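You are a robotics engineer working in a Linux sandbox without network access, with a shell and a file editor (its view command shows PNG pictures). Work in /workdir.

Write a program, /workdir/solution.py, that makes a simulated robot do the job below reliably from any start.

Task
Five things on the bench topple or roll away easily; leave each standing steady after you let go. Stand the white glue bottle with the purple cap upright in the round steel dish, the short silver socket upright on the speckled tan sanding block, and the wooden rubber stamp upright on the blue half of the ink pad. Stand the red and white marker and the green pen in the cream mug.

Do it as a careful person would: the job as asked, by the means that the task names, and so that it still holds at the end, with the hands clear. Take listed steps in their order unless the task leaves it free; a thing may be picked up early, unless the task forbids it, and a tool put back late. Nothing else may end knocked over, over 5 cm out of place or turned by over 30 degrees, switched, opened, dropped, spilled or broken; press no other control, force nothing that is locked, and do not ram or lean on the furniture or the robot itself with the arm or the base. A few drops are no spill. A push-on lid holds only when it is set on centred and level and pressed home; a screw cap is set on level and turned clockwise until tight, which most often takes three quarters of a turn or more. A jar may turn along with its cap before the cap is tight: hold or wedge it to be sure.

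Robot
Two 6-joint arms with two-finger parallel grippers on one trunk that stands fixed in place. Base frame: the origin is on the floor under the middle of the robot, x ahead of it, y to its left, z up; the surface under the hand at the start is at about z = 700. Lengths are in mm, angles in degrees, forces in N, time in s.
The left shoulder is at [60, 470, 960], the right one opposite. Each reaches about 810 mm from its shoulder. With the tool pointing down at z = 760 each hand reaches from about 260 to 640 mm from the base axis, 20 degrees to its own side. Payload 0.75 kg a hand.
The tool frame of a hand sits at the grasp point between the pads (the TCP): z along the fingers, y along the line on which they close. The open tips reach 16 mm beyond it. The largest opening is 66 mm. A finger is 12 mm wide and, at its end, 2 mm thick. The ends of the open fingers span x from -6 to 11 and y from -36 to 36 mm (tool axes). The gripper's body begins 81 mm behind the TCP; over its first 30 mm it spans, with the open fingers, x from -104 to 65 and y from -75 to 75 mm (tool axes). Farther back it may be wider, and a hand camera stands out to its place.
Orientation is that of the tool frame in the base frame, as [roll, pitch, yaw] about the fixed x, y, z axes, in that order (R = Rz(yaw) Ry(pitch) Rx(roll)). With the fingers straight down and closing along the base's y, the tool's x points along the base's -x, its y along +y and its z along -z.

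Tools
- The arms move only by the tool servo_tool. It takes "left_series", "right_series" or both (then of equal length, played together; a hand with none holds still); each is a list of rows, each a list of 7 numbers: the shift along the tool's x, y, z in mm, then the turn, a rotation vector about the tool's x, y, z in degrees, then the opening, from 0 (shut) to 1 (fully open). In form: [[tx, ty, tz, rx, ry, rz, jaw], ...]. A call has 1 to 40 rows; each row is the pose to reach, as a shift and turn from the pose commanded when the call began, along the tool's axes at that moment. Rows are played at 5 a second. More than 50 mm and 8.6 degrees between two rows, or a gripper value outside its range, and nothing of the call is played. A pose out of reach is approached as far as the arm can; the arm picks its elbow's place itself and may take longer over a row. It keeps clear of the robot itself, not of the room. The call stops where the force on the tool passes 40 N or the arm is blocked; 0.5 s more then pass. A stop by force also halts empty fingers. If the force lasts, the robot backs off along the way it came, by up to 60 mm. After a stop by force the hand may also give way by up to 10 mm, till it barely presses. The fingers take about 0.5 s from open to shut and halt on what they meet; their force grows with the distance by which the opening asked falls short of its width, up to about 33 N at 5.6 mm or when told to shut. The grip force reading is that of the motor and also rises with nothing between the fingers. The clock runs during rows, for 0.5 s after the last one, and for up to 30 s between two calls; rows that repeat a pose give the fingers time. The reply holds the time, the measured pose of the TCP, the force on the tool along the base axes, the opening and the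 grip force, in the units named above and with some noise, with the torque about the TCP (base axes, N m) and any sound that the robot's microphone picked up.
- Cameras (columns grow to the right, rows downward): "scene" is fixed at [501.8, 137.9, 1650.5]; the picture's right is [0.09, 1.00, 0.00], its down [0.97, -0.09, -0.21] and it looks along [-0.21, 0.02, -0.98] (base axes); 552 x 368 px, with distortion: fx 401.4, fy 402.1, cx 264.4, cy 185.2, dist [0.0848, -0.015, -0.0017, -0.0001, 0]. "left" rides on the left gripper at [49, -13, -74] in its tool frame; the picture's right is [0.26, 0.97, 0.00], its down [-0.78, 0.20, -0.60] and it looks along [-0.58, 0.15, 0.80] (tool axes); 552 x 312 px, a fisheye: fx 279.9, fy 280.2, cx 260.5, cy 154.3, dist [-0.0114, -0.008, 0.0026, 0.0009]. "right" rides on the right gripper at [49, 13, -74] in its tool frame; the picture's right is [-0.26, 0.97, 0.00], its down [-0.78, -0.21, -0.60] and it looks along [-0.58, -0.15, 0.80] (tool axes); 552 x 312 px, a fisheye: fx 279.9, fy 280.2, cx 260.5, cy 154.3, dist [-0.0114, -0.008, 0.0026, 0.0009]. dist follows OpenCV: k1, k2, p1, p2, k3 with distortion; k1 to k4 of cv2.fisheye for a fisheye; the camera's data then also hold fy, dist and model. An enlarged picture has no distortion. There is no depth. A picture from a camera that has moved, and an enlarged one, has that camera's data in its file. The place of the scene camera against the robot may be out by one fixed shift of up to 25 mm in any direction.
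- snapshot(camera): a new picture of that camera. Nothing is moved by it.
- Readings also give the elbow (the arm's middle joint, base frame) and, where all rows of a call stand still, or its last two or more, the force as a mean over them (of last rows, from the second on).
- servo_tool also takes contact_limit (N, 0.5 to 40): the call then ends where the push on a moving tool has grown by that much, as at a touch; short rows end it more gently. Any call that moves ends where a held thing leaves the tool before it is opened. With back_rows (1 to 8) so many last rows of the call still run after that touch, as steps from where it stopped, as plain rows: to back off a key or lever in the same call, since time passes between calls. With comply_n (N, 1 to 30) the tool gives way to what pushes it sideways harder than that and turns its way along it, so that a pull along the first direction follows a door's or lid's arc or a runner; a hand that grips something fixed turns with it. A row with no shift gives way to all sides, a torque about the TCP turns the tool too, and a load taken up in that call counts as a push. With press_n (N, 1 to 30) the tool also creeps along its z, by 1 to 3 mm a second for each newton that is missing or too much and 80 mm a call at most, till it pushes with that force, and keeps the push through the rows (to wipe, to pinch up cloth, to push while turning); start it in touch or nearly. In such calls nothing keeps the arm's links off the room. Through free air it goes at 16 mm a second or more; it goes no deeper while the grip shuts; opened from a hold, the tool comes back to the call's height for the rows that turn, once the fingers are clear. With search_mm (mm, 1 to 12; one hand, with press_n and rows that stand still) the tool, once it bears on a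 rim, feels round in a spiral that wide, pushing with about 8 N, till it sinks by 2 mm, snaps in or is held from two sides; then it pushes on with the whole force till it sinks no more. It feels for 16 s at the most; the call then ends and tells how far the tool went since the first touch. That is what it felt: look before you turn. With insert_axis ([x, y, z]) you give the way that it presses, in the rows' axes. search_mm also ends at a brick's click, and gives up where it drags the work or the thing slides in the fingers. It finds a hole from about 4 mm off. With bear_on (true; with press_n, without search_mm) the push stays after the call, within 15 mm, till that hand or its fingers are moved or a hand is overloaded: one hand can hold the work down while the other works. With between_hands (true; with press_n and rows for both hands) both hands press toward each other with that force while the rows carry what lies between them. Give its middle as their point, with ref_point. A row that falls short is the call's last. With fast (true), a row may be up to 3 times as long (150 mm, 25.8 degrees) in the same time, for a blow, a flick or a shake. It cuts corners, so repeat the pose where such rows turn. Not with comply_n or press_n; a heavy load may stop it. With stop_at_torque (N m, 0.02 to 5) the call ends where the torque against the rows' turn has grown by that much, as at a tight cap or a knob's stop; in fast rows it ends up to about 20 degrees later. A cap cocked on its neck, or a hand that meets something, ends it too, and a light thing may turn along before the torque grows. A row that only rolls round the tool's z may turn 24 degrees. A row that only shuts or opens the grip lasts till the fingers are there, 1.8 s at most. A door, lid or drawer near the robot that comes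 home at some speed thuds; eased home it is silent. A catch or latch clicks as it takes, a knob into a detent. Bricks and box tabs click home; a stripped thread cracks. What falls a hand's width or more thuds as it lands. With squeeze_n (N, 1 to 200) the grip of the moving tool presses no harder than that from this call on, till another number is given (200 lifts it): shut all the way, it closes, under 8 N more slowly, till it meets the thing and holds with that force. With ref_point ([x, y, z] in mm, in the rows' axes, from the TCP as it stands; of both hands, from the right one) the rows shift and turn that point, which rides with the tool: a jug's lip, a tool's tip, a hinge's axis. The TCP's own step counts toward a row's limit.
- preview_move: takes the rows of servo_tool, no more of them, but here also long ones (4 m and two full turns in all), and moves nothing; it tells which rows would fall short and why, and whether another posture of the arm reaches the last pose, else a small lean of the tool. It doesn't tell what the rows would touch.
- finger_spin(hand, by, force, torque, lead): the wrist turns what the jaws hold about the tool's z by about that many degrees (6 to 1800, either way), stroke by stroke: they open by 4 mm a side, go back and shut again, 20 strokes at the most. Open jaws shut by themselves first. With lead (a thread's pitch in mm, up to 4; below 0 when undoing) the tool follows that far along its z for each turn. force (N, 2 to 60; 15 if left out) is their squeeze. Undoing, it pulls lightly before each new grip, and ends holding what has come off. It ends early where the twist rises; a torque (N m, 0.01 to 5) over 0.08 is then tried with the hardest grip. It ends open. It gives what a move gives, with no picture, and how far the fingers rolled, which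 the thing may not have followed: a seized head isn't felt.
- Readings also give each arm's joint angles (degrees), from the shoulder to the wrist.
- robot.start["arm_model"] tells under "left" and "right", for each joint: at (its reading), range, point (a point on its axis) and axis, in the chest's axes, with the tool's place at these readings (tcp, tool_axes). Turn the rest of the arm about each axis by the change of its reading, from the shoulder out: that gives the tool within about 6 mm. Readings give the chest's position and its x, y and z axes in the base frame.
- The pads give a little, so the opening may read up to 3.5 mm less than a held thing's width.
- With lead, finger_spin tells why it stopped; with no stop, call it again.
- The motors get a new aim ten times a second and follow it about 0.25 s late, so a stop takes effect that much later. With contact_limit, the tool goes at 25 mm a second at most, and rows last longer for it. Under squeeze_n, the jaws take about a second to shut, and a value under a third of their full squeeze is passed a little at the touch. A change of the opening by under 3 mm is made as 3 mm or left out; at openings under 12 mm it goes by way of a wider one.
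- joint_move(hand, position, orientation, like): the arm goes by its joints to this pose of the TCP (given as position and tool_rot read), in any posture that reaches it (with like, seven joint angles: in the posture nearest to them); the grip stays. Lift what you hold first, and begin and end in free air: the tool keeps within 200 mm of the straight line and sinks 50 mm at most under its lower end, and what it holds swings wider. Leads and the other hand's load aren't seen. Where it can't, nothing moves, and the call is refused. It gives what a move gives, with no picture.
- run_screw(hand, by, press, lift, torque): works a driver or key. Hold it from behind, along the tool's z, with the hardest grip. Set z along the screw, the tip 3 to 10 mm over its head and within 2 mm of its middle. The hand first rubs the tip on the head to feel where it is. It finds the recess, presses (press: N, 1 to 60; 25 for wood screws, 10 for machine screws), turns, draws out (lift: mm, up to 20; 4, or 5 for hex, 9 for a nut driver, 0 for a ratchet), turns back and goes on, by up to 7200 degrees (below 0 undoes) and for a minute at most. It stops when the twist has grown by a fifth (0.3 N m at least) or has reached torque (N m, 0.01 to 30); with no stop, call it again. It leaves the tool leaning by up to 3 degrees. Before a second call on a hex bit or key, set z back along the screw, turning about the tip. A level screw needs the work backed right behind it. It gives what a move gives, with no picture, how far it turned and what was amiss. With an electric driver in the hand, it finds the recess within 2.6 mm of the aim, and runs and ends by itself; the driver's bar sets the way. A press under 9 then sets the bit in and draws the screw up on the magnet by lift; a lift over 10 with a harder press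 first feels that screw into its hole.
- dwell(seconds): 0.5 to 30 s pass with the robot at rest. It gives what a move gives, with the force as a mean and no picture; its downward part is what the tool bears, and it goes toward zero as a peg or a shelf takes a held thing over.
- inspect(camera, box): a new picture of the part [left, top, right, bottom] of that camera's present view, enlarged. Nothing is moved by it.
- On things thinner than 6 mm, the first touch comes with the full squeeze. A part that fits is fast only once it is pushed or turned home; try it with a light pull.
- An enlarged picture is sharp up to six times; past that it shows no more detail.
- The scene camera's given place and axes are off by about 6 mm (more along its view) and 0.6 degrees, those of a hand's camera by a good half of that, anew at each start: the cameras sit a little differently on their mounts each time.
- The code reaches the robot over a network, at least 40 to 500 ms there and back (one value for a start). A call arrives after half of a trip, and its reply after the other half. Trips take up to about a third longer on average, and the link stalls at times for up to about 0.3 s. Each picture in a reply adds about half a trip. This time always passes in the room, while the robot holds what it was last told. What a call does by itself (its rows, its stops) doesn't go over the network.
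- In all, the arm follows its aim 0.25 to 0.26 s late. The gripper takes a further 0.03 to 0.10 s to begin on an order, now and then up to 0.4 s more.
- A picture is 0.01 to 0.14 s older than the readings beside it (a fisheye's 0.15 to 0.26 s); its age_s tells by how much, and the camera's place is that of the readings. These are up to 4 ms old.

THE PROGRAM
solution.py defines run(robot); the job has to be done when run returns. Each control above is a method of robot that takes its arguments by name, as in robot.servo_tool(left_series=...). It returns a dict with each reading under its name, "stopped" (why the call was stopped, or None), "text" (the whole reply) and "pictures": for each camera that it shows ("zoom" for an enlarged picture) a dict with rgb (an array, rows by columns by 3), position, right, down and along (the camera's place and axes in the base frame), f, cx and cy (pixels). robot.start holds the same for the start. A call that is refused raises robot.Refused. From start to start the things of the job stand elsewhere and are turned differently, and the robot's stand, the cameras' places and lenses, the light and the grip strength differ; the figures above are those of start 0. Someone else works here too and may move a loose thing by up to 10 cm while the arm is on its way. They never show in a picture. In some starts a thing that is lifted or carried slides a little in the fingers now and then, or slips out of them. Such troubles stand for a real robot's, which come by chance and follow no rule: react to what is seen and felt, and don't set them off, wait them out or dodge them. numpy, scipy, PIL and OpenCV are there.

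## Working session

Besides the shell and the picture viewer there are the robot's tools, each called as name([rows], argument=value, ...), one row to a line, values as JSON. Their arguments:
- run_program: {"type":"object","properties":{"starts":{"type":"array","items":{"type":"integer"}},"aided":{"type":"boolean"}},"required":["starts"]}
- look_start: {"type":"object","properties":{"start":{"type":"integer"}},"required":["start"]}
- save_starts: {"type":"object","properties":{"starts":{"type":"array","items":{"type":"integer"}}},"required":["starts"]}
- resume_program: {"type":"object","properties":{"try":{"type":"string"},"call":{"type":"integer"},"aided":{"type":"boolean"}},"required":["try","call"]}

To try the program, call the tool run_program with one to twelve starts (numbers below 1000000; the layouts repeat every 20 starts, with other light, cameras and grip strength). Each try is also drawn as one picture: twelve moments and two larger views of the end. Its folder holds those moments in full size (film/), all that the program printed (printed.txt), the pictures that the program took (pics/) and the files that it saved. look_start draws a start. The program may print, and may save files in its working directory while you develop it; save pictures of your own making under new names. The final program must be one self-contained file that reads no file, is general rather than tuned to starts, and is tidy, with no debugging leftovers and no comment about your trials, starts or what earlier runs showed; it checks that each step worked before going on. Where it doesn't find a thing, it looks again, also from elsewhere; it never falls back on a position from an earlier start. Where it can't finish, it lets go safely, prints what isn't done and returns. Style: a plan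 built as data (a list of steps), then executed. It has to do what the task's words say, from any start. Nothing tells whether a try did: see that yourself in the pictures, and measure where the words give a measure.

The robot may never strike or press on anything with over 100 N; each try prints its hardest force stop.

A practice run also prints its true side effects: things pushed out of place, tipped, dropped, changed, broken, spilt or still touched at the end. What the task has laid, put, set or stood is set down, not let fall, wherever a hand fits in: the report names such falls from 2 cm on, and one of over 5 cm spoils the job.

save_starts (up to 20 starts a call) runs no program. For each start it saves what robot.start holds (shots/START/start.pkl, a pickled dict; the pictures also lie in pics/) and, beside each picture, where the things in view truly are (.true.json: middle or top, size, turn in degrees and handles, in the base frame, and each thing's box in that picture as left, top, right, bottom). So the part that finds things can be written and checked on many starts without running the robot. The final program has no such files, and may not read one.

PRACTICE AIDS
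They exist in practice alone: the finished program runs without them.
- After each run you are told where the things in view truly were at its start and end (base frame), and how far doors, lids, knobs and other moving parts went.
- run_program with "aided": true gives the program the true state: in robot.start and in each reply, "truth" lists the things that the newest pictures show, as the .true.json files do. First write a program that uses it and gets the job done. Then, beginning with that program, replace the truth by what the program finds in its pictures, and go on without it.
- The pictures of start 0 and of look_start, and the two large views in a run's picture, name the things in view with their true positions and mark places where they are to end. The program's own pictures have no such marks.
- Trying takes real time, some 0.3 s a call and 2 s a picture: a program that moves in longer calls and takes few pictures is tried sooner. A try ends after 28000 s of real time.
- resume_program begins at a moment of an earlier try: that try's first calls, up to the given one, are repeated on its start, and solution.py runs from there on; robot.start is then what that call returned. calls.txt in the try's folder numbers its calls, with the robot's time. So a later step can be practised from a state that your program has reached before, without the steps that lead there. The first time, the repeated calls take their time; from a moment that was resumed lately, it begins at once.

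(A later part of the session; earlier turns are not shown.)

View /workdir/v/m.png

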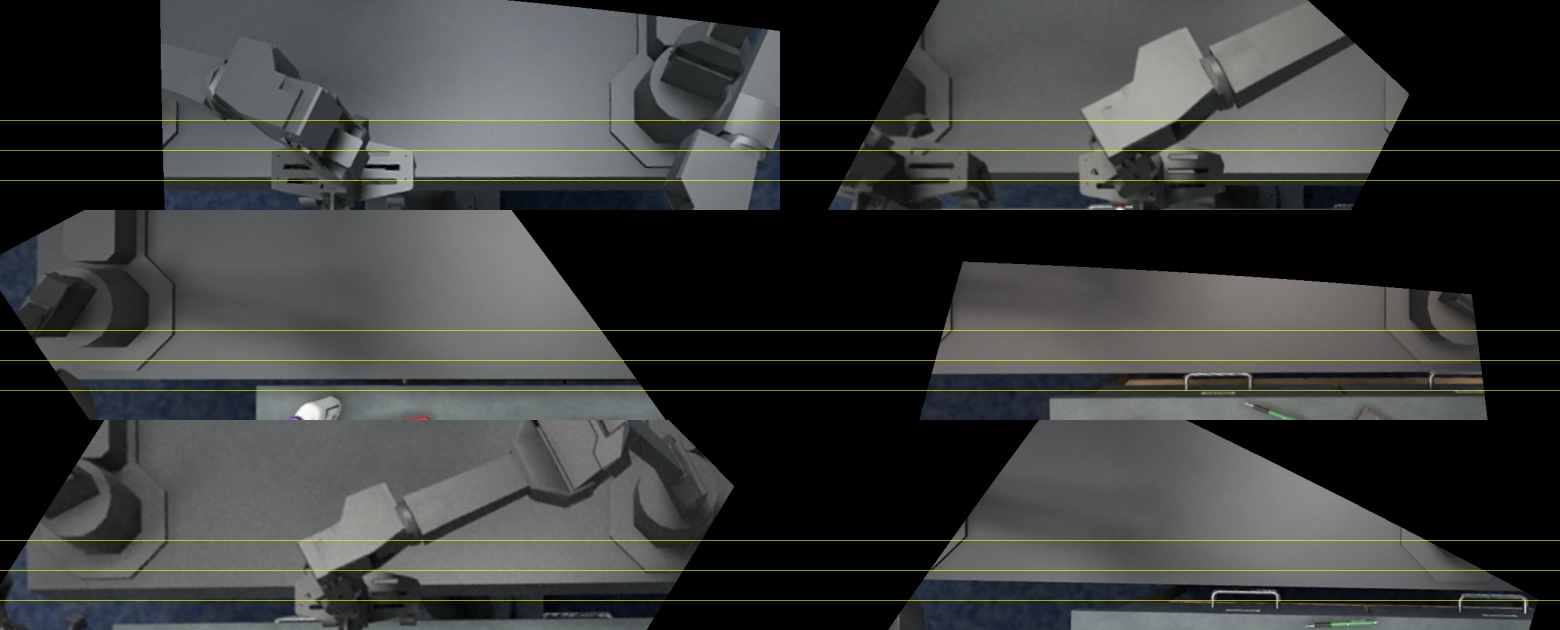

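```bash
cd /workdir && ls -R src dev && cat src/a_base.py && cat src/d_kin.py
```

```text
dev:
cam.py
kin.py
p1.py
p2.py
p3.py
p4.py
reg.py

src:
a_base.py
d_kin.py
"""Stand the glue bottle, the socket and the stamp on their places, and two pens in the mug.

The scene camera finds the things and maps the grain of the bench top. A hand's camera matches
that grain, which tells where the hand truly is among the things. Lengths are in mm, angles in
degrees; a pose is a 4 x 4 matrix in the frame of that map, where the bench top is at z = BENCH.
"""
from dataclasses import dataclass

import cv2
import numpy as np
from scipy.ndimage import map_coordinates
from scipy.optimize import least_squares
from scipy.spatial import cKDTree
from scipy.spatial.transform import Rotation

PLAN = [
    ("bottle", "dish"),
    ("socket", "block"),
    ("stamp", "pad"),
    ("marker", "mug"),
    ("pen", "mug"),
]
TRIES_PER_STEP = 7
BENCH = 700.0


class Setback(Exception):
    """A move or a check came out otherwise than planned."""


# ---------------------------------------------------------------------------------- geometry

UP = np.array([0.0, 0.0, 1.0])


def turn(x=0.0, y=0.0, z=0.0):
    """The pose that only turns, by a rotation vector."""
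    T = np.eye(4)
    T[:3, :3] = cv2.Rodrigues(np.radians([x, y, z], dtype=float))[0]
    return T


def shift(x=0.0, y=0.0, z=0.0):
    """The pose that only shifts."""
    T = np.eye(4)
    T[:3, 3] = x, y, z
    return T


def carried(T, points):
    """Points given in the frame (or frames) T, in the frame that T is given in."""
    return points @ np.swapaxes(T[..., :3, :3], -1, -2) + T[..., None, :3, 3]


def twist(A, B):
    """The shift and the rotation vector, along the common axes, that lead from pose A to B."""
    spin = Rotation.from_matrix(B[:3, :3] @ A[:3, :3].T).as_rotvec(degrees=True)
    return np.r_[B[:3, 3] - A[:3, 3], spin]


def nudged(T, step):
    """Pose T after a twist."""
    return shift(*(T[:3, 3] + step[:3])) @ turn(*step[3:]) @ shift(*-T[:3, 3]) @ T


def line(A, B, spacing=4.0):
    """Poses on the straight way from A to B."""
    step = twist(A, B)
    count = int(max(np.linalg.norm(step[:3]), 3 * np.linalg.norm(step[3:])) / spacing) + 2
    return np.array([nudged(A, step * part) for part in np.linspace(0, 1, count)])


def circle(radius, z, count=20):
    angle = np.linspace(0, 2 * np.pi, count, endpoint=False)
    return np.c_[radius * np.cos(angle), radius * np.sin(angle), np.full(count, float(z))]


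def lathed(*profile):
    """Points on the round body with these (radius, z) corners."""
    return np.vstack([circle(radius, z, 16) for radius, z in profile])


def grid(xs, ys, zs):
    return np.stack(np.meshgrid(xs, ys, zs, indexing="ij"), -1).reshape(-1, 3).astype(float)


def balls(centres, radius):
    return np.c_[centres, np.full(len(centres), float(radius))]


def blur(image, sigma):
    return cv2.GaussianBlur(image, (0, 0), sigma)


def ramp(value, low, high):
    return np.clip((value - low) / (high - low), 0, 1)


# -------------------------------------------------------------------------------- kinematics

UPPER_ARM, FOREARM, HAND_LENGTH, ELBOW_OFFSET = 305.9, 300.0, 199.8, 11.23
JOINT_LOW = np.array([-150.0, -95.0, 22.0, -160.0, 12.0, -163.0])
JOINT_HIGH = np.array([150.0, 64.0, 160.0, 160.0, 118.0, 163.0])


def about(axis, angle):
    """Rotation matrices about the y (1) or the z (2) axis."""
    c, s = np.cos(np.radians(angle)), np.sin(np.radians(angle))
    R = np.zeros(np.shape(angle) + (3, 3))
    i, j = (2, 0) if axis == 1 else (0, 1)
    R[..., axis, axis], R[..., i, i], R[..., j, j], R[..., j, i], R[..., i, j] = 1, c, c, s, -s
    return R


def forward(shoulder, q):
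    """The tool's pose, and a point on each joint's axis and its direction, at joint angles q."""
    heading = about(2, q[..., 0])
    fore = heading @ about(1, q[..., 1] + q[..., 2])
    rolled = fore @ about(2, q[..., 3])
    R = rolled @ about(1, q[..., 4]) @ about(2, q[..., 5])
    elbow = shoulder + UPPER_ARM * (heading @ about(1, q[..., 1] + ELBOW_OFFSET))[..., 2]
    wrist = elbow + FOREARM * fore[..., 2]
    T = np.zeros(q.shape[:-1] + (4, 4))
    T[..., :3, :3], T[..., :3, 3], T[..., 3, 3] = R, wrist + HAND_LENGTH * R[..., 2], 1
    base = np.broadcast_to(shoulder, elbow.shape)
    points = np.stack([base, base, elbow, wrist, wrist, wrist], -2)
    axes = np.stack([heading[..., 2], heading[..., 1], heading[..., 1],
                     fore[..., 2], rolled[..., 1], R[..., 2]], -2)
    return T, points, axes


def inverse(shoulder, T):
    """Joint angles for tool poses, elbow up and wrist bent down; out of reach, the arm is straight."""
    d = T[..., :3, 3] - HAND_LENGTH * T[..., :3, 2] - shoulder
    far = np.minimum(np.linalg.norm(d, axis=-1), UPPER_ARM + FOREARM)
    pitch = np.arctan2(np.hypot(d[..., 0], d[..., 1]), d[..., 2])

    def corner(a, b):
        return np.arccos(np.clip((a * a + far * far - b * b) / (2 * a * far), -1, 1))

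    heading = np.degrees(np.arctan2(d[..., 1], d[..., 0]))
    upper = np.degrees(pitch - corner(UPPER_ARM, FOREARM)) - ELBOW_OFFSET
    fore = np.degrees(pitch + corner(FOREARM, UPPER_ARM))
    M = np.swapaxes(about(2, heading) @ about(1, fore), -1, -2) @ T[..., :3, :3]
    wrist = np.degrees([np.arctan2(M[..., 1, 2], M[..., 0, 2]), np.arccos(np.clip(M[..., 2, 2], -1, 1)),
                        np.arctan2(M[..., 2, 1], -M[..., 2, 0])])
    return np.stack([heading, upper, fore - upper, *wrist], -1)


def gravity(shoulder, q, load):
    """Roughly the torque (N m) that the arm's weight and a load (kg) put on each joint."""
    T, points, axes = forward(shoulder, q)
    tcp = T[..., :3, 3]
    torque = np.zeros(q.shape)
    for place, mass, joints in ((points[..., 2, :], 0.9, 2), (points[..., 3, :], 0.7, 3),
                                (tcp - 120 * T[..., :3, 2], 0.7, 6), (tcp, load, 6)):
        moment = np.cross(place[..., None, :] - points, -UP) * mass * 9.81e-3
        torque[..., :joints] += (moment * axes).sum(-1)[..., :joints]
    return torque
```

```bash
cd /workdir && cat dev/reg.py && cat dev/kin.py && cat t5.py && cat tab.py && cat mont.py && cat dev/p4.py
```

```text
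import numpy as np, cv2, copy
from scipy.optimize import least_squares
from kin import *
BENCH=700.
class View:
    def __init__(s,p):
        s.rgb=p['rgb']; U,_,V=np.linalg.svd(np.array([p['right'],p['down'],p['along']],float).T); s.R=U@V
        s.p=np.array(p['position'],float); s.f=np.array([p['f'],p.get('fy',p['f'])]); s.c=np.array([p['cx'],p['cy']]); s.model=p.get('model'); s.dist=p.get('dist')
    def at(s,R,p):
        v=copy.copy(s); v.R=R; v.p=p; return v
    def project(s,X):
        Y=(np.asarray(X,float)-s.p)@s.R; z=np.maximum(Y[...,2:],1e-3); xy=Y[...,:2]/z
        if s.model=='fisheye':
            r=np.linalg.norm(Y[...,:2],axis=-1,keepdims=True)+1e-9; th=np.minimum(np.arctan2(r,Y[...,2:]),1.4); k=s.dist; t2=th*th
            xy=Y[...,:2]/r*th*(1+t2*(k[0]+t2*(k[1]+t2*(k[2]+t2*k[3]))))
        elif s.model=='radial':
            k1,k2,p1,p2,k3=s.dist; x,y=xy[...,0],xy[...,1]; r2=np.minimum(x*x+y*y,2); g=1+r2*(k1+r2*(k2+r2*k3))
            xy=np.stack([x*g+2*p1*x*y+p2*(r2+2*x*x),y*g+p1*(r2+2*y*y)+2*p2*x*y],-1)
        return xy*s.f+s.c
    def ortho(s,lo,n,z=BENCH,res=1.0):
        g=np.stack(np.broadcast_arrays(lo[0]+res*np.arange(n[0])[:,None],lo[1]+res*np.arange(n[1])[None],z),-1)
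        u=s.project(g).astype(np.float32); H,W=s.rgb.shape[:2]
        ok=(u[...,0]>1)&(u[...,1]>1)&(u[...,0]<W-2)&(u[...,1]<H-2)
        sg=0.45*res*s.f[0]/max(s.p[2]-z,30); im=s.rgb.astype(np.float32)
        if sg>0.4: im=cv2.GaussianBlur(im,(0,0),sg)
        return cv2.remap(im,u[...,0],u[...,1],cv2.INTER_LINEAR),ok
def blur(a,s): return cv2.GaussianBlur(a,(0,0),s)
def grain(im,ok):
    L=np.log(im+6); g=L.mean(2); sm=blur(g,1.2)
    chroma=blur(L-g[...,None],1.5)
    edge=np.hypot(cv2.Sobel(sm,-1,1,0),cv2.Sobel(sm,-1,0,1))/8
    m=ok&(edge<0.022)&(np.abs(chroma).max(2)<0.16)&(sm>np.log(58))&(sm<np.log(235))
    m=cv2.erode(m.astype(np.uint8),np.ones((5,5),np.uint8)).astype(np.float32)
    d=blur(g*m,1.1)/(blur(m,1.1)+1e-4)-blur(g*m,4.5)/(blur(m,4.5)+1e-4)
    d=d*m; d=d-m*blur(d,4)/(blur(m,4)+1e-4)
    sd=np.sqrt(blur(d*d,8)/(blur(m,8)+1e-4))
    return (np.clip(d/(sd+0.002),-2.5,2.5)*m).astype(np.float32),m
LO=np.array([100,-750]); N=np.array([850,1500])
def make_map(views):
    S=np.zeros(N,np.float32); W=np.zeros(N,np.float32)
    for v in views:
        im,ok=v.ortho(LO,N)
        if not ok.any(): continue
        x,y,w,h=cv2.boundingRect(ok.astype(np.uint8)); sl=np.s_[y:y+h,x:x+w]
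        d,m=grain(im[sl],ok[sl]); wt=1.0 if v.model is None else 0.15
        S[sl]+=d*wt; W[sl]+=m*wt
    return S/(W+1e-6),(W>0).astype(np.float32)
def matches(view,M,reach,size):
    h=view.p[2]-BENCH; a=view.R[:,2]; c=view.p[:2]+a[:2]*min(h/max(-a[2],.3),1.0*h)*0.7; r=min(1.3*h+40,330)
    lo=np.maximum(np.round(c-r).astype(int),LO); hi=np.minimum(np.round(c+r).astype(int),LO+N)
    if (hi-lo).min()<size: return np.zeros((0,3)),np.zeros((0,3)),np.zeros(0)
    d,m=grain(*view.ortho(lo,hi-lo)); D,K=M; A=[];B=[];Q=[]
    stride=max(size//2,int(r/7))
    for i in range(0,d.shape[0]-size,stride):
        for j in range(0,d.shape[1]-size,stride):
            mm=m[i:i+size,j:j+size]
            if mm.mean()<0.5: continue
            t=d[i:i+size,j:j+size]; o=lo+[i,j]-LO; w0=np.maximum(o-reach,0); w1=np.minimum(o+size+reach,N); sl=np.s_[w0[0]:w1[0],w0[1]:w1[1]]
            n=cv2.matchTemplate(K[sl],mm,cv2.TM_CCORR)
            if n.max()<0.3*size*size: continue
            c=cv2.matchTemplate(D[sl],t,cv2.TM_CCORR)/np.sqrt(np.maximum(n,0.3*size*size))
            p=np.array(np.unravel_index(c.argmax(),c.shape))
            if p.min()==0 or (p==np.array(c.shape)-1).any(): continue
            k=c[p[0]-1:p[0]+2,p[1]-1:p[1]+2]
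            sub=[(k[0,1]-k[2,1])/(2*(k[0,1]+k[2,1]-2*k[1,1])-1e-9),(k[1,0]-k[1,2])/(2*(k[1,0]+k[1,2]-2*k[1,1])-1e-9)]
            mo=cv2.moments(mm); mid=np.array([mo['m01'],mo['m10']])/mo['m00']
            A.append([*(lo+[i,j]+mid),BENCH]); B.append([*(LO+w0+p+sub+mid),BENCH]); Q.append(k[1,1]/np.sqrt(max(n[p[0],p[1]],1)))
    return np.array(A).reshape(-1,3),np.array(B).reshape(-1,3),np.array(Q)
def register(view,M,first=70,verbose=False):
    v=view; info=None
    for reach,size,tol in ((first,56,5.),(10,44,2.),(5,40,1.)):
        A,B,Q=matches(v,M,reach,size); g=Q>0.2; A,B,Q=A[g],B[g],Q[g]
        if len(A)<5: return None,('few',reach,len(A))
        S,inl=cv2.estimateAffinePartial2D(A[:,:2].copy(),B[:,:2].copy(),ransacReprojThreshold=tol+0.03*(v.p[2]-BENCH)*(reach>12))
        if S is None: return None,('ransac',reach)
        inl=inl[:,0]>0; rays=(A-v.p)@v.R
        def res(x,k):
            R=rotv(x[:3])@view.R; p=view.p+x[3:]; d=rays[k]@R.T
            e=(p+d*((BENCH-p[2])/d[:,2:]))[:,:2]-B[k,:2]
            return e
        x=np.r_[to_rotv(v.R@view.R.T),v.p-view.p]
        for it in range(2):
            f=least_squares(lambda x:np.r_[(res(x,inl)*Q[inl,None]).ravel()/(0.15*tol),x[:3]/4,x[3:]/20],x,loss='soft_l1'); x=f.x
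            e=np.linalg.norm(res(x,slice(None)),axis=1); inl=e<tol*1.2
            if inl.sum()<4: return None,('inl',reach,len(A))
        v=view.at(rotv(x[:3])@view.R,view.p+x[3:])
        if verbose: print('   ',reach,len(A),inl.sum(),np.median(Q[inl]).round(2),np.sqrt((e[inl]**2).mean()).round(2),x.round(2))
    C=np.linalg.inv(f.jac.T@f.jac)
    return v,dict(n=len(A),inl=int(inl.sum()),q=np.median(Q[inl]).round(2),rms=np.sqrt((e[inl]**2).mean()).round(2),x=x.round(2),sd=np.sqrt(np.diag(C)).round(2))
import numpy as np, cv2, pickle
from scipy.spatial.transform import Rotation as Rot
def unit(v): v=np.asarray(v,float); return v/np.linalg.norm(v)
def rpy(a): return Rot.from_euler('xyz',a,degrees=True).as_matrix()
def to_rpy(R): return [float(v) for v in Rot.from_matrix(R).as_euler('xyz',degrees=True)]
def rotv(v): return Rot.from_rotvec(np.radians(v)).as_matrix()
def to_rotv(R): return np.degrees(Rot.from_matrix(R).as_rotvec())
def pose(R,p):
    T=np.eye(4); T[:3,:3]=R; T[:3,3]=p; return T
DOWN=np.diag([-1.,1,-1])
def ori(yaw,tilt=0,side=0): return rotv([0,0,yaw])@rotv([0,-tilt,0])@rotv([side,0,0])@DOWN
def ik(hand,T):
    s=1 if hand=='right' else -1
    S=np.array([60,-470.*s,960]); L1,L2=305.9,300.
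    d=T[:3,3]-199.8*T[:3,2]-S; h=np.arctan2(d[1],d[0]); r=np.hypot(d[0],d[1]); D=np.linalg.norm(d)
    if D>L1+L2: return None
    b=np.arctan2(r,d[2]); a1=b-np.arccos((L1**2+D*D-L2**2)/(2*L1*D)); a2=b+np.arccos((L2**2+D*D-L1**2)/(2*L2*D))
    F=rotv([0,0,np.degrees(h)])@rotv([0,np.degrees(a2),0])
    M=F.T@T[:3,:3]
    a,bb,c=Rot.from_matrix(M).as_euler('ZYZ',degrees=True)
    j2=np.degrees(a1)-11.23
    return np.array([s*np.degrees(h),j2,0,np.degrees(a2)-j2,s*a,bb,s*c])
def meas(r,h): return pose(rpy(r[h+'_tool_rot']),r[h+'_position'])
class Rec:
    def __init__(s,robot): s.r=robot; s.log=[('start',{},robot.start)]; s.last=dict(robot.start); s.start=robot.start; s.Refused=robot.Refused
    def __getattr__(s,n):
        f=getattr(s.r,n)
        def g(**k):
            o=f(**k); s.log.append((n,k,o)); s.last.update(o); return o
        return g
    def save(s): pickle.dump(s.log,open('log.pkl','wb'))
def rows_to(A,B,jaw,step=25,turn=6,hold=0):
    D=np.linalg.inv(A)@B; t=D[:3,3]; w=to_rotv(D[:3,:3])
    n=max(1,int(np.ceil(max(np.linalg.norm(t)/step,np.linalg.norm(w)/turn))))
    rows=[[*map(float,t*k/n),*map(float,w*k/n),jaw] for k in range(1,n+1)]
    return rows+[rows[-1]]*hold
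import pickle,sys; sys.path.insert(0,'dev')
from reg import *; from mont import mont
from scipy.ndimage import map_coordinates
np.set_printoptions(suppress=True,linewidth=200,precision=2)
L=pickle.load(open(f'runs/004_start0/log.pkl','rb'))
obs=[]
def rel(p,T):
    v=View(p); return v.at(T[:3,:3].T@v.R,T[:3,:3].T@(v.p-T[:3,3]))
for j in (16,19,22):
    o=L[j][2]; obs.append((0,rel(L[j+2][2]['pictures']['zoom'],meas(o,'left')),o['left_finger_gap'],2.))
ids={}
for i in range(20):
    s=pickle.load(open(f'shots/{i}/start.pkl','rb'))
    for k,h in enumerate(('left','right')):
        v=rel(s['pictures'][h],meas(s,h)); obs.append((2*i+k,v,66.,1.))
        if i<3: print(h,v.p,v.R[:,2])
def edges(g,gap):
    xa,xb,t,xc,yc,xd,yd=g; out=[]
    for s in (-1,1):
        f=lambda x,y,z:np.array([x,s*(gap/2+y),z])
        A,A2,B,C,D=f(xa,0,16),f(xa,t,16),f(xb,0,16),f(xc,yc,-14),f(xd,yd,-14)
        for P,Q,n in ((C,A2,8),(A,B,5),(B,D,8)):
            w=np.linspace(.15,.85,n)[:,None]; out.append((P+(Q-P)*w,np.tile(Q-P,(n,1)),np.full(n,s)))
    return [np.concatenate(a) for a in zip(*out)]
g=np.array([7,-3,2,14,13,-14,3.]); c=np.zeros((40,3)); c[0]=[-4,2,0]
for it,rng in enumerate((10,8,5,3,2,2)):
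    M=[]
    for k,v,gap,sc in obs:
        P,Dr,S=edges(g,gap); w=v.at(v.R,v.p+c[k]); u=w.project(P); t=w.project(P+Dr*.01)-u; t/=np.linalg.norm(t,axis=1)[:,None]; n=np.c_[t[:,1],-t[:,0]]*(-S[:,None])
        o=np.arange(-rng*sc,rng*sc+.1,.25); G=cv2.GaussianBlur(np.log(v.rgb.max(2).astype(np.float32)+30),(0,0),.7)
        U=u[:,None]+n[:,None]*o[:,None]; pr=map_coordinates(G,[U[...,1],U[...,0]],order=1); d=np.zeros_like(pr); d[:,4:-4]=pr[:,8:]-pr[:,:-8]
        b=d.argmax(1); M.append((U[np.arange(len(u)),b],n,d.max(1)>.15))
    def res(x):
        r=[]
        for (k,v,gap,sc),(U,n,ok) in zip(obs,M):
            P,_,_=edges(x[:7],gap); r.append(((v.at(v.R,v.p+x[7+3*k:10+3*k]).project(P)-U)*n).sum(1)*ok/.3)
        return np.concatenate(r+[x[7:]/3.])
    f=least_squares(res,np.r_[g,c.ravel()],loss='cauchy',f_scale=max(rng/1.,2),max_nfev=15); g=f.x[:7]; c=f.x[7:].reshape(-1,3); print(g,np.median(np.abs(f.fun))*.3,c.mean(0),c.std(0))
print(c[0::2].T,c[1::2].T,sep='\n'); print(c[0::2].mean(0),c[1::2].mean(0))
ims=[]
for k,v,gap,sc in obs[:2]+obs[4:8]:
    im=v.rgb[:,:,::-1].copy()
    for u in v.at(v.R,v.p+c[k]).project(edges(g,gap)[0]): cv2.circle(im,tuple(np.round(u).astype(int).tolist()),1,(0,0,255),-1)
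    ims.append(im[150:420] if sc>1 else im[:270])
mont(ims,3,'v/m.png')
import json,pickle,numpy as np,collections
T=collections.defaultdict(dict)
for i in range(20):
    for c in ['scene','left','right']:
        for t in json.load(open(f'shots/{i}/pics/000_{c}.true.json'))['things']:
            if 'centre' in t and 'size' in t: T[t['name']][i]=t
            elif 'top' in t: T[t['name']+' top'][i]=t
print(list(T))
for n in ['glue bottle','19 mm socket','rubber stamp','marker pen','pen','mug','ink pad','ink pad top','sanding block','steel parts dish','spray bottle']:
    print(n, T[n][0]['size'], set(tuple(t['size']) for t in T[n].values()))
    print('  '+' | '.join(f"{i}:{','.join(str(int(v)) for v in t.get('centre',t.get('top')))} y{int(t['yaw'])} t{t.get('tilt','')}" for i,t in T[n].items()))
for i in range(20):
    s=pickle.load(open(f'shots/{i}/start.pkl','rb'))
    p=s['pictures']['scene']
    print(i,s['left_position'],s['right_position'],p['position'],p['along'].round(2),p['f'],s['chest position'])
import sys,cv2,numpy as np
def mont(ims,cols,out,scale=1.0,labels=None):
    ims=[cv2.resize(i,None,fx=scale,fy=scale,interpolation=cv2.INTER_AREA if scale<1 else cv2.INTER_CUBIC) if scale!=1 else i for i in ims]
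    H=max(i.shape[0] for i in ims); W=max(i.shape[1] for i in ims); rows=-(-len(ims)//cols)
    M=np.zeros((rows*H,cols*W,3),np.uint8)
    for k,i in enumerate(ims):
        y,x=k//cols*H,k%cols*W; M[y:y+i.shape[0],x:x+i.shape[1]]=i
        if labels: cv2.putText(M,str(labels[k]),(x+4,y+16),0,.5,(0,255,255),1)
    cv2.imwrite(out,M)
if __name__=='__main__':
    cols=int(sys.argv[1]); sc=float(sys.argv[2]); fs=sys.argv[3:]
    mont([cv2.imread(f) for f in fs],cols,'v/m.png',sc,[f.split('/')[-1][:-4] for f in fs])
def run(robot):
    R=Rec(robot)
    try: go(R)
    finally: R.save()
def go(R):
    cmd={}
    def jm(h,T):
        cmd[h]=T; R.joint_move(hand=h,position=list(T[:3,3]),orientation=to_rpy(T[:3,:3]))
    park={h:pose(ori(-s*95),[45,s*280,1080]) for h,s in (('left',1),('right',-1))}
    for h in park: jm(h,park[h])
    def mv(h,T,hold=2,jaw=1.0,**k):
        o=R.servo_tool(**{h+'_series':rows_to(cmd[h],T,jaw,hold=hold,step=40,turn=8)}); cmd[h]=T; R.log[-1]=('servo_tool',dict(hand=h,cmd=T),o)
        if o['stopped'] or 'out of reach' in o['text']: print(o['text'][:0],o['stopped'],'short'); raise SystemExit
    o=R.snapshot(camera='scene'); D={t['name']:t for t in o['truth'] if 'size' in t and 'centre' in t}
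    for j in range(3):
        for i in range(3): R.inspect(camera='scene',box=[i*184,j*122,i*184+184,j*122+124])
    for h,s in (('left',1),('right',-1)):
        S=np.array([60,470*s]); used=False
        for n in ('glue bottle','19 mm socket','rubber stamp','marker pen','pen','mug','ink pad','sanding block','steel parts dish'):
            if n not in D: continue
            c=np.array(D[n]['centre']); 
            if (c[1]>0)!=(s>0): continue
            d=c[:2]-S; r=np.linalg.norm(d); yaw=np.degrees(np.arctan2(d[1],d[0])); tilt=np.clip((r-540)/3.2,0,40)
            Rm=ori(yaw,tilt); z=max(D[n]['foot_top_z'][1]+60,830)
            if np.linalg.norm(np.array(D['glue bottle']['centre'][:2])-c[:2])<190: z=930
            hi=pose(Rm,[*(c[:2]-d/r*45),990]); lo=pose(Rm,[*(c[:2]-d/r*25),z])
            if any(ik(h,T) is None or ik(h,T)[3]<28 for T in (hi,lo)): continue
            if not used: mv(h,pose(ori(-s*50),[260,s*250,1060])); used=True
            mv(h,hi,hold=0); mv(h,lo); R.snapshot(camera=h); R.log[-1][1]['thing']=n; R.inspect(camera=h,box=[130,20,400,200]); mv(h,hi,hold=0)
        if used: mv(h,pose(ori(-s*50),[260,s*250,1060])); mv(h,park[h])
```

View /workdir/start0/pics/000_scene.png

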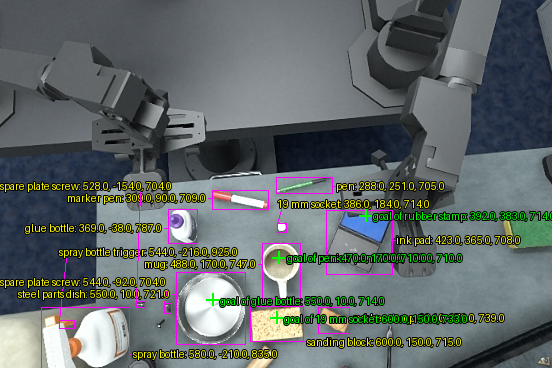

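```bash
cd /workdir && python3 tab.py | cut -c1-1100 && python3 - <<'E'
import pickle
L=pickle.load(open('runs/005_start1/log.pkl','rb'))
for t in L[3][2]['truth']: print(t)
print([ (c,k.get('thing')) for c,k,o in L if c=='snapshot'])
E
```

```text
['glue bottle', 'screw dish top', '19 mm socket', 'sanding block', 'rubber stamp', 'ink pad top', 'marker pen', 'mug', 'pen', 'ink pad', 'steel parts dish', 'spare plate screw', 'spray bottle', 'height lever rod', 'cross-head screwdriver']
glue bottle [66.0, 42.0, 175.0] {(66.0, 42.0, 175.0)}
  0:369,-38,787 y-178 t0 | 1:311,-70,787 y-16 t0 | 2:355,-84,787 y-157 t0 | 3:362,-281,787 y-5 t0 | 4:253,-164,787 y-32 t0 | 5:570,-139,787 y-161 t0 | 6:308,-159,787 y-89 t0 | 7:414,-279,787 y20 t0 | 8:349,-73,787 y-34 t0 | 9:340,-284,787 y-76 t0 | 10:276,-343,787 y144 t0 | 11:334,-290,787 y85 t0 | 12:317,-282,787 y119 t0 | 13:378,-66,787 y-37 t0 | 14:270,-348,787 y36 t0 | 15:279,-335,787 y1 t0 | 16:323,-65,787 y107 t0 | 17:231,-384,787 y-1 t0 | 18:340,-342,787 y131 t0 | 19:288,-280,787 y-22 t0
19 mm socket [26.0, 23.0, 28.0] {(26.0, 23.0, 28.0)}
  0:386,184,714 y153 t0 | 1:425,84,714 y132 t0 | 2:321,33,714 y127 t0 | 3:390,-154,714 y-157 t0 | 4:324,150,714 y97 t0 | 5:403,103,714 y160 t0 | 6:342,59,714 y178 t0 | 7:423,-181,714 y-107 t0 | 8:388,130,714 y137 t0 | 9:445,-289,714 y74 t0 | 10:339,-185,714 y96 t0 | 11:373,-199,714 y62 t0 | 12:434,-250,714 y-68 t0 | 13:486,183,714 y-97 t0 | 14:384,-301,714 y-73 t0 | 15:388,-256,714 y-87 t0 | 16:399,135,714 y-86 t0 | 17:489,-181,714 y-155 t0 | 18:372,-168,714 y-9 t0 | 19:399,-90,714 y-57 t0
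rubber stamp [62.0, 32.0, 78.0] {(62.0, 32.0, 78.0)}
  0:604,279,739 y-121 t0 | 1:574,282,739 y23 t0 | 2:572,227,739 y44 t0 | 3:484,79,739 y-127 t0 | 4:583,231,739 y-139 t0 | 5:436,322,739 y-30 t0 | 6:538,210,739 y150 t0 | 7:575,55,739 y122 t0 | 8:526,344,739 y-61 t0 | 9:543,113,739 y55 t0 | 10:502,37,739 y-143 t0 | 11:562,-21,739 y-155 t0 | 12:510,46,739 y-140 t0 | 13:575,336,739 y4 t0 | 14:503,70,739 y99 t0 | 15:547,28,739 y64 t0 | 16:607,281,739 y-125 t0 | 17:569,-83,739 y-34 t0 | 18:482,-18,739 y74 t0 | 19:578,101,739 y-79 t0
marker pen [135.0, 20.0, 18.0] {(135.0, 20.0, 18.0)}
  0:309,90,709 y-107 t0 | 1:309,42,709 y81 t0 | 2:279,131,709 y-158 t0 | 3:265,-130,709 y2 t0 | 4:278,-34,709 y98 t0 | 5:431,-6,709 y27 t0 | 6:237,-31,709 y-85 t0 | 7:298,-234,709 y94 t0 | 8:377,79,709 y-4 t0 | 9:305,-129,709 y157 t0 | 10:244,-184,709 y-34 t0 | 11:277,-253,709 y-86 t0 | 12:389,-171,709 y164 t0 | 13:375,51,709 y90 t0 | 14:325,-92,709 y83 t0 | 15:268,-150,709 y138 t0 | 16:293,58,709 y69 t0 | 17:233,-278,709 y-60 t0 | 18:245,-203,709 y-142 t0 | 19:376,-162,709 y-5 t0
pen [142.0, 12.0, 10.0] {(142.0, 12.0, 10.0)}
  0:288,251,705 y99 t0 | 1:294,270,705 y-72 t0 | 2:279,308,705 y5 t0 | 3:328,55,705 y10 t0 | 4:362,224,705 y-16 t0 | 5:294,103,705 y-24 t0 | 6:272,179,705 y-161 t0 | 7:399,-2,705 y4 t0 | 8:283,200,705 y-110 t0 | 9:270,54,705 y-99 t0 | 10:258,-101,705 y-13 t0 | 11:265,-11,705 y-80 t0 | 12:287,-49,705 y-89 t0 | 13:264,281,705 y-86 t0 | 14:247,2,705 y121 t0 | 15:248,-3,705 y54 t0 | 16:279,319,705 y-84 t0 | 17:255,-37,705 y111 t0 | 18:267,-74,705 y-118 t0 | 19:260,102,705 y85 t0
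mug [116.0, 78.0, 95.0] {(116.0, 78.0, 95.0)}
  0:488,170,747 y0 t0 | 1:470,190,747 y168 t0 | 2:438,120,747 y0 t0 | 3:437,-67,747 y-162 t0 | 4:438,120,747 y0 t0 | 5:484,192,747 y-67 t0 | 6:428,143,747 y174 t0 | 7:417,-75,747 y-177 t0 | 8:486,184,747 y176 t0 | 9:495,-71,747 y102 t0 | 10:418,-82,747 y-163 t0 | 11:395,-47,747 y-27 t0 | 12:424,-59,747 y20 t0 | 13:418,210,747 y-88 t0 | 14:419,-82,747 y65 t0 | 15:378,-7,747 y105 t0 | 16:488,170,747 y0 t0 | 17:385,-159,747 y-17 t0 | 18:375,-75,747 y100 t0 | 19:409,67,747 y123 t0
ink pad [110.0, 144.0, 16.0] {(110.0, 144.0, 16.0)}
  0:423,365,708 y-120 t0 | 2:445,259,708 y23 t0 | 3:365,168,708 y-89 t0 | 4:352,352,708 y-88 t0 | 5:327,256,708 y127 t0 | 6:342,426,708 y-103 t0 | 7:435,131,708 y92 t0 | 8:357,379,708 y56 t0 | 9:411,176,708 y-157 t0 | 10:321,113,708 y90 t0 | 11:429,157,708 y-58 t0 | 12:458,180,708 y125 t0 | 13:435,398,708 y-74 t0 | 14:385,193,708 y-164 t0 | 15:442,158,708 y118 t0 | 16:422,346,708 y-126 t0 | 17:454,92,708 y-15 t0 | 18:322,174,708 y-103 t0 | 19:420,234,708 y-59 t0
ink pad top [96.0, 58.0] {(96.0, 58.0)}
  0:392,383,714 y-120 t | 1:467,418,714 y-86 t | 2:459,226,714 y23 t | 3:329,167,714 y-89 t | 4:316,350,714 y-88 t | 5:356,278,714 y127 t | 6:307,434,714 y-103 t | 7:471,133,714 y92 t | 8:387,359,714 y56 t | 9:397,209,714 y-157 t | 10:357,113,714 y90 t | 11:398,138,714 y-58 t | 12:488,201,714 y125 t | 13:400,388,714 y-74 t | 14:375,228,714 y-164 t | 15:474,175,714 y118 t | 16:393,367,714 y-126 t | 17:445,57,714 y-15 t | 18:287,182,714 y-103 t | 19:389,215,714 y-59 t
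sanding block [110.0, 62.0, 30.0] {(110.0, 62.0, 30.0)}
  0:600,150,715 y-90 t0 | 1:600,150,715 y-90 t0 | 2:550,100,715 y-90 t0 | 3:550,-100,715 y-90 t0 | 4:550,100,715 y-90 t0 | 5:601,247,715 y-45 t0 | 6:550,100,715 y-90 t0 | 7:600,-100,715 y-90 t0 | 8:600,150,715 y-90 t0 | 9:600,-100,715 y-90 t0 | 10:550,-150,715 y-90 t0 | 11:550,-150,715 y-90 t0 | 12:600,-100,715 y-90 t0 | 13:600,150,715 y-90 t0 | 14:550,-100,715 y-90 t0 | 15:550,-100,715 y-90 t0 | 16:600,150,715 y-90 t0 | 17:550,-200,715 y-90 t0 | 18:550,-100,715 y-90 t0 | 19:546,-27,715 y-114 t0
steel parts dish [150.0, 146.0, 42.0] {(150.0, 146.0, 42.0)}
  0:550,10,721 y-90 t0 | 1:550,10,721 y-90 t0 | 2:500,-40,721 y-90 t0 | 3:500,-240,721 y-90 t0 | 4:500,-40,721 y-90 t0 | 6:500,-40,721 y-90 t0 | 7:550,-240,721 y-90 t0 | 8:550,10,721 y-90 t0 | 9:550,-240,721 y-90 t0 | 10:500,-290,721 y-90 t0 | 11:500,-290,721 y-90 t0 | 12:550,-240,721 y-90 t0 | 13:512,5,721 y1 t0 | 14:500,-240,721 y-90 t0 | 15:500,-240,721 y-90 t0 | 16:550,10,721 y-90 t0 | 17:500,-340,721 y-90 t0 | 18:500,-240,721 y-90 t0 | 19:550,-190,721 y-90 t0
spray bottle [111.0, 58.0, 270.0] {(111.0, 58.0, 270.0)}
  0:580,-210,835 y10 t0 | 1:580,-210,835 y10 t0 | 2:530,-260,835 y10 t0 | 4:530,-260,835 y10 t0 | 6:530,-260,835 y10 t0 | 7:580,-460,835 y10 t0 | 8:580,-210,835 y10 t0 | 9:580,-460,835 y10 t0 | 11:530,-510,835 y10 t0 | 12:580,-460,835 y10 t0 | 13:580,-210,835 y10 t0 | 14:530,-460,835 y10 t0 | 15:530,-460,835 y10 t0 | 16:580,-210,835 y10 t0 | 17:530,-560,835 y10 t0 | 18:530,-460,835 y10 t0 | 19:580,-410,835 y10 t0
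0 [400.2, 323.3, 1026.8] [290.1, -4.6, 1053.0] [ 501.8  137.9 1650.5] [-0.21  0.02 -0.98] 401.4 [-0.1, 0.2, 960.0]
1 [388.6, 366.8, 1105.5] [353.0, -26.0, 979.1] [ 272.1   91.4 1737.9] [ 0.06  0.02 -1.  ] 367.4 [0.2, -0.0, 960.1]
2 [295.3, 195.8, 1094.8] [285.4, -50.8, 1067.3] [ 501.5  -33.9 1627.4] [-0.2   0.21 -0.96] 384.5 [-0.0, 0.2, 959.9]
3 [282.2, 65.2, 1045.2] [299.9, -188.3, 1081.7] [ 473.1  231.4 1632.6] [-0.19 -0.36 -0.91] 462.1 [0.1, -0.1, 960.0]
4 [379.1, 337.2, 1057.6] [351.4, -37.8, 979.4] [  95.6  243.4 1707. ] [ 0.17 -0.23 -0.96] 445.3 [0.0, 0.0, 960.3]
5 [389.7, 331.9, 1036.0] [385.9, -632.8, 1053.1] [ 284.9 -147.6 1870.2] [ 0.08  0.22 -0.97] 502.4 [-0.0, -0.1, 960.0]
6 [358.3, 288.3, 1100.0] [350.2, -52.3, 1031.6] [ 668.9  315.7 2022.3] [-0.34 -0.16 -0.93] 502.4 [-0.0, -0.1, 959.9]
7 [351.8, 41.2, 979.0] [353.0, -308.4, 1062.1] [ 431.9  188.8 1635.9] [-0.1  -0.3  -0.95] 456.1 [0.1, 0.0, 960.1]
8 [339.2, 297.4, 1098.2] [287.1, -39.2, 1054.3] [  34.5   93.5 1634.5] [ 0.32 -0.02 -0.95] 469.2 [0.1, -0.0, 959.9]
9 [344.7, 79.4, 980.2] [367.8, -198.7, 1019.0] [ 230.9  127.4 1672.8] [ 0.11 -0.21 -0.97] 421.3 [0.0, 0.1, 959.9]
10 [351.4, 42.9, 1003.9] [333.9, -252.8, 1111.2] [ 244.1  -65.9 1717.1] [ 0.02 -0.08 -1.  ] 478.6 [0.0, -0.0, 960.0]
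11 [286.4, 46.9, 1047.8] [357.4, -329.1, 1039.4] [ 527.8  304.  1950.1] [-0.2  -0.31 -0.93] 502.4 [0.2, 0.1, 959.9]
12 [350.2, 51.0, 1013.0] [383.3, -273.2, 1030.7] [ 370.7 -126.3 1683.3] [-0.08  0.01 -1.  ] 406.5 [0.1, -0.1, 960.1]
13 [388.0, 360.9, 1096.7] [352.9, -27.7, 1017.7] [  71.7  215.4 1637.3] [ 0.24 -0.12 -0.96] 467.1 [-0.1, 0.1, 959.9]
14 [350.5, 51.1, 1003.8] [396.2, -256.7, 1010.5] [ 314.    91.8 1655.1] [-0.08 -0.2  -0.98] 359.4 [0.0, -0.1, 960.2]
15 [352.5, 26.5, 979.4] [338.4, -246.0, 1107.7] [ 464.    95.3 2042.6] [-0.16 -0.15 -0.98] 502.4 [0.1, 0.1, 960.1]
16 [331.9, 327.3, 1003.1] [353.5, -12.2, 979.1] [  83.9  260.6 1641.4] [ 0.21 -0.2  -0.96] 431.5 [-0.0, 0.1, 960.1]
17 [288.3, -28.0, 978.1] [377.4, -429.0, 1047.6] [ 551.5  -99.3 1624.6] [-0.32 -0.09 -0.94] 355.4 [0.0, -0.0, 960.2]
18 [352.2, 35.1, 979.1] [351.2, -274.8, 1053.4] [ 4.7360e+02 -1.3000e+00  1.6455e+03] [-0.25 -0.14 -0.96] 467.0 [0.0, -0.1, 960.0]
19 [340.2, 98.9, 1036.4] [361.3, -209.8, 1045.4] [ 126.9  -50.9 1672.3] [ 0.21 -0.01 -0.98] 375.7 [-0.1, -0.0, 960.1]
{'name': 'glue bottle', 'centre': [311.0, -70.0, 787.0], 'size': [66.0, 42.0, 175.0], 'yaw': -16.0, 'tilt': 0, 'foot_top_z': [700.0, 875.0]}
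{'name': 'screw dish', 'top': [550.0, 10.0, 714.0], 'size': [94.0, 94.0], 'yaw': -90.0}
{'name': '19 mm socket', 'centre': [425.0, 84.0, 714.0], 'size': [26.0, 23.0, 28.0], 'yaw': 132.0, 'tilt': 0, 'foot_top_z': [700.0, 728.0]}
{'name': 'sanding block', 'centre': [600.0, 150.0, 715.0], 'size': [110.0, 62.0, 30.0], 'yaw': -90.0, 'tilt': 0, 'foot_top_z': [700.0, 730.0]}
{'name': 'rubber stamp', 'centre': [574.0, 282.0, 739.0], 'size': [62.0, 32.0, 78.0], 'yaw': 23.0, 'tilt': 0, 'foot_top_z': [700.0, 778.0], 'handles': [[574.0, 282.0, 761.0]]}
{'name': 'ink pad', 'top': [467.0, 418.0, 714.0], 'size': [96.0, 58.0], 'yaw': -86.0}
{'name': 'marker pen', 'centre': [309.0, 42.0, 709.0], 'size': [135.0, 20.0, 18.0], 'yaw': 81.0, 'tilt': 0, 'foot_top_z': [700.0, 718.0]}
{'name': 'mug', 'centre': [470.0, 190.0, 747.0], 'size': [116.0, 78.0, 95.0], 'yaw': 168.0, 'tilt': 0, 'foot_top_z': [700.0, 795.0], 'handles': [[418.0, 201.0, 755.0]]}
{'name': 'pen', 'centre': [294.0, 270.0, 705.0], 'size': [142.0, 12.0, 10.0], 'yaw': -72.0, 'tilt': 0, 'foot_top_z': [700.0, 710.0]}
[('snapshot', None), ('snapshot', '19 mm socket'), ('snapshot', 'rubber stamp'), ('snapshot', 'marker pen'), ('snapshot', 'pen'), ('snapshot', 'mug'), ('snapshot', 'sanding block'), ('snapshot', 'glue bottle')]
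```

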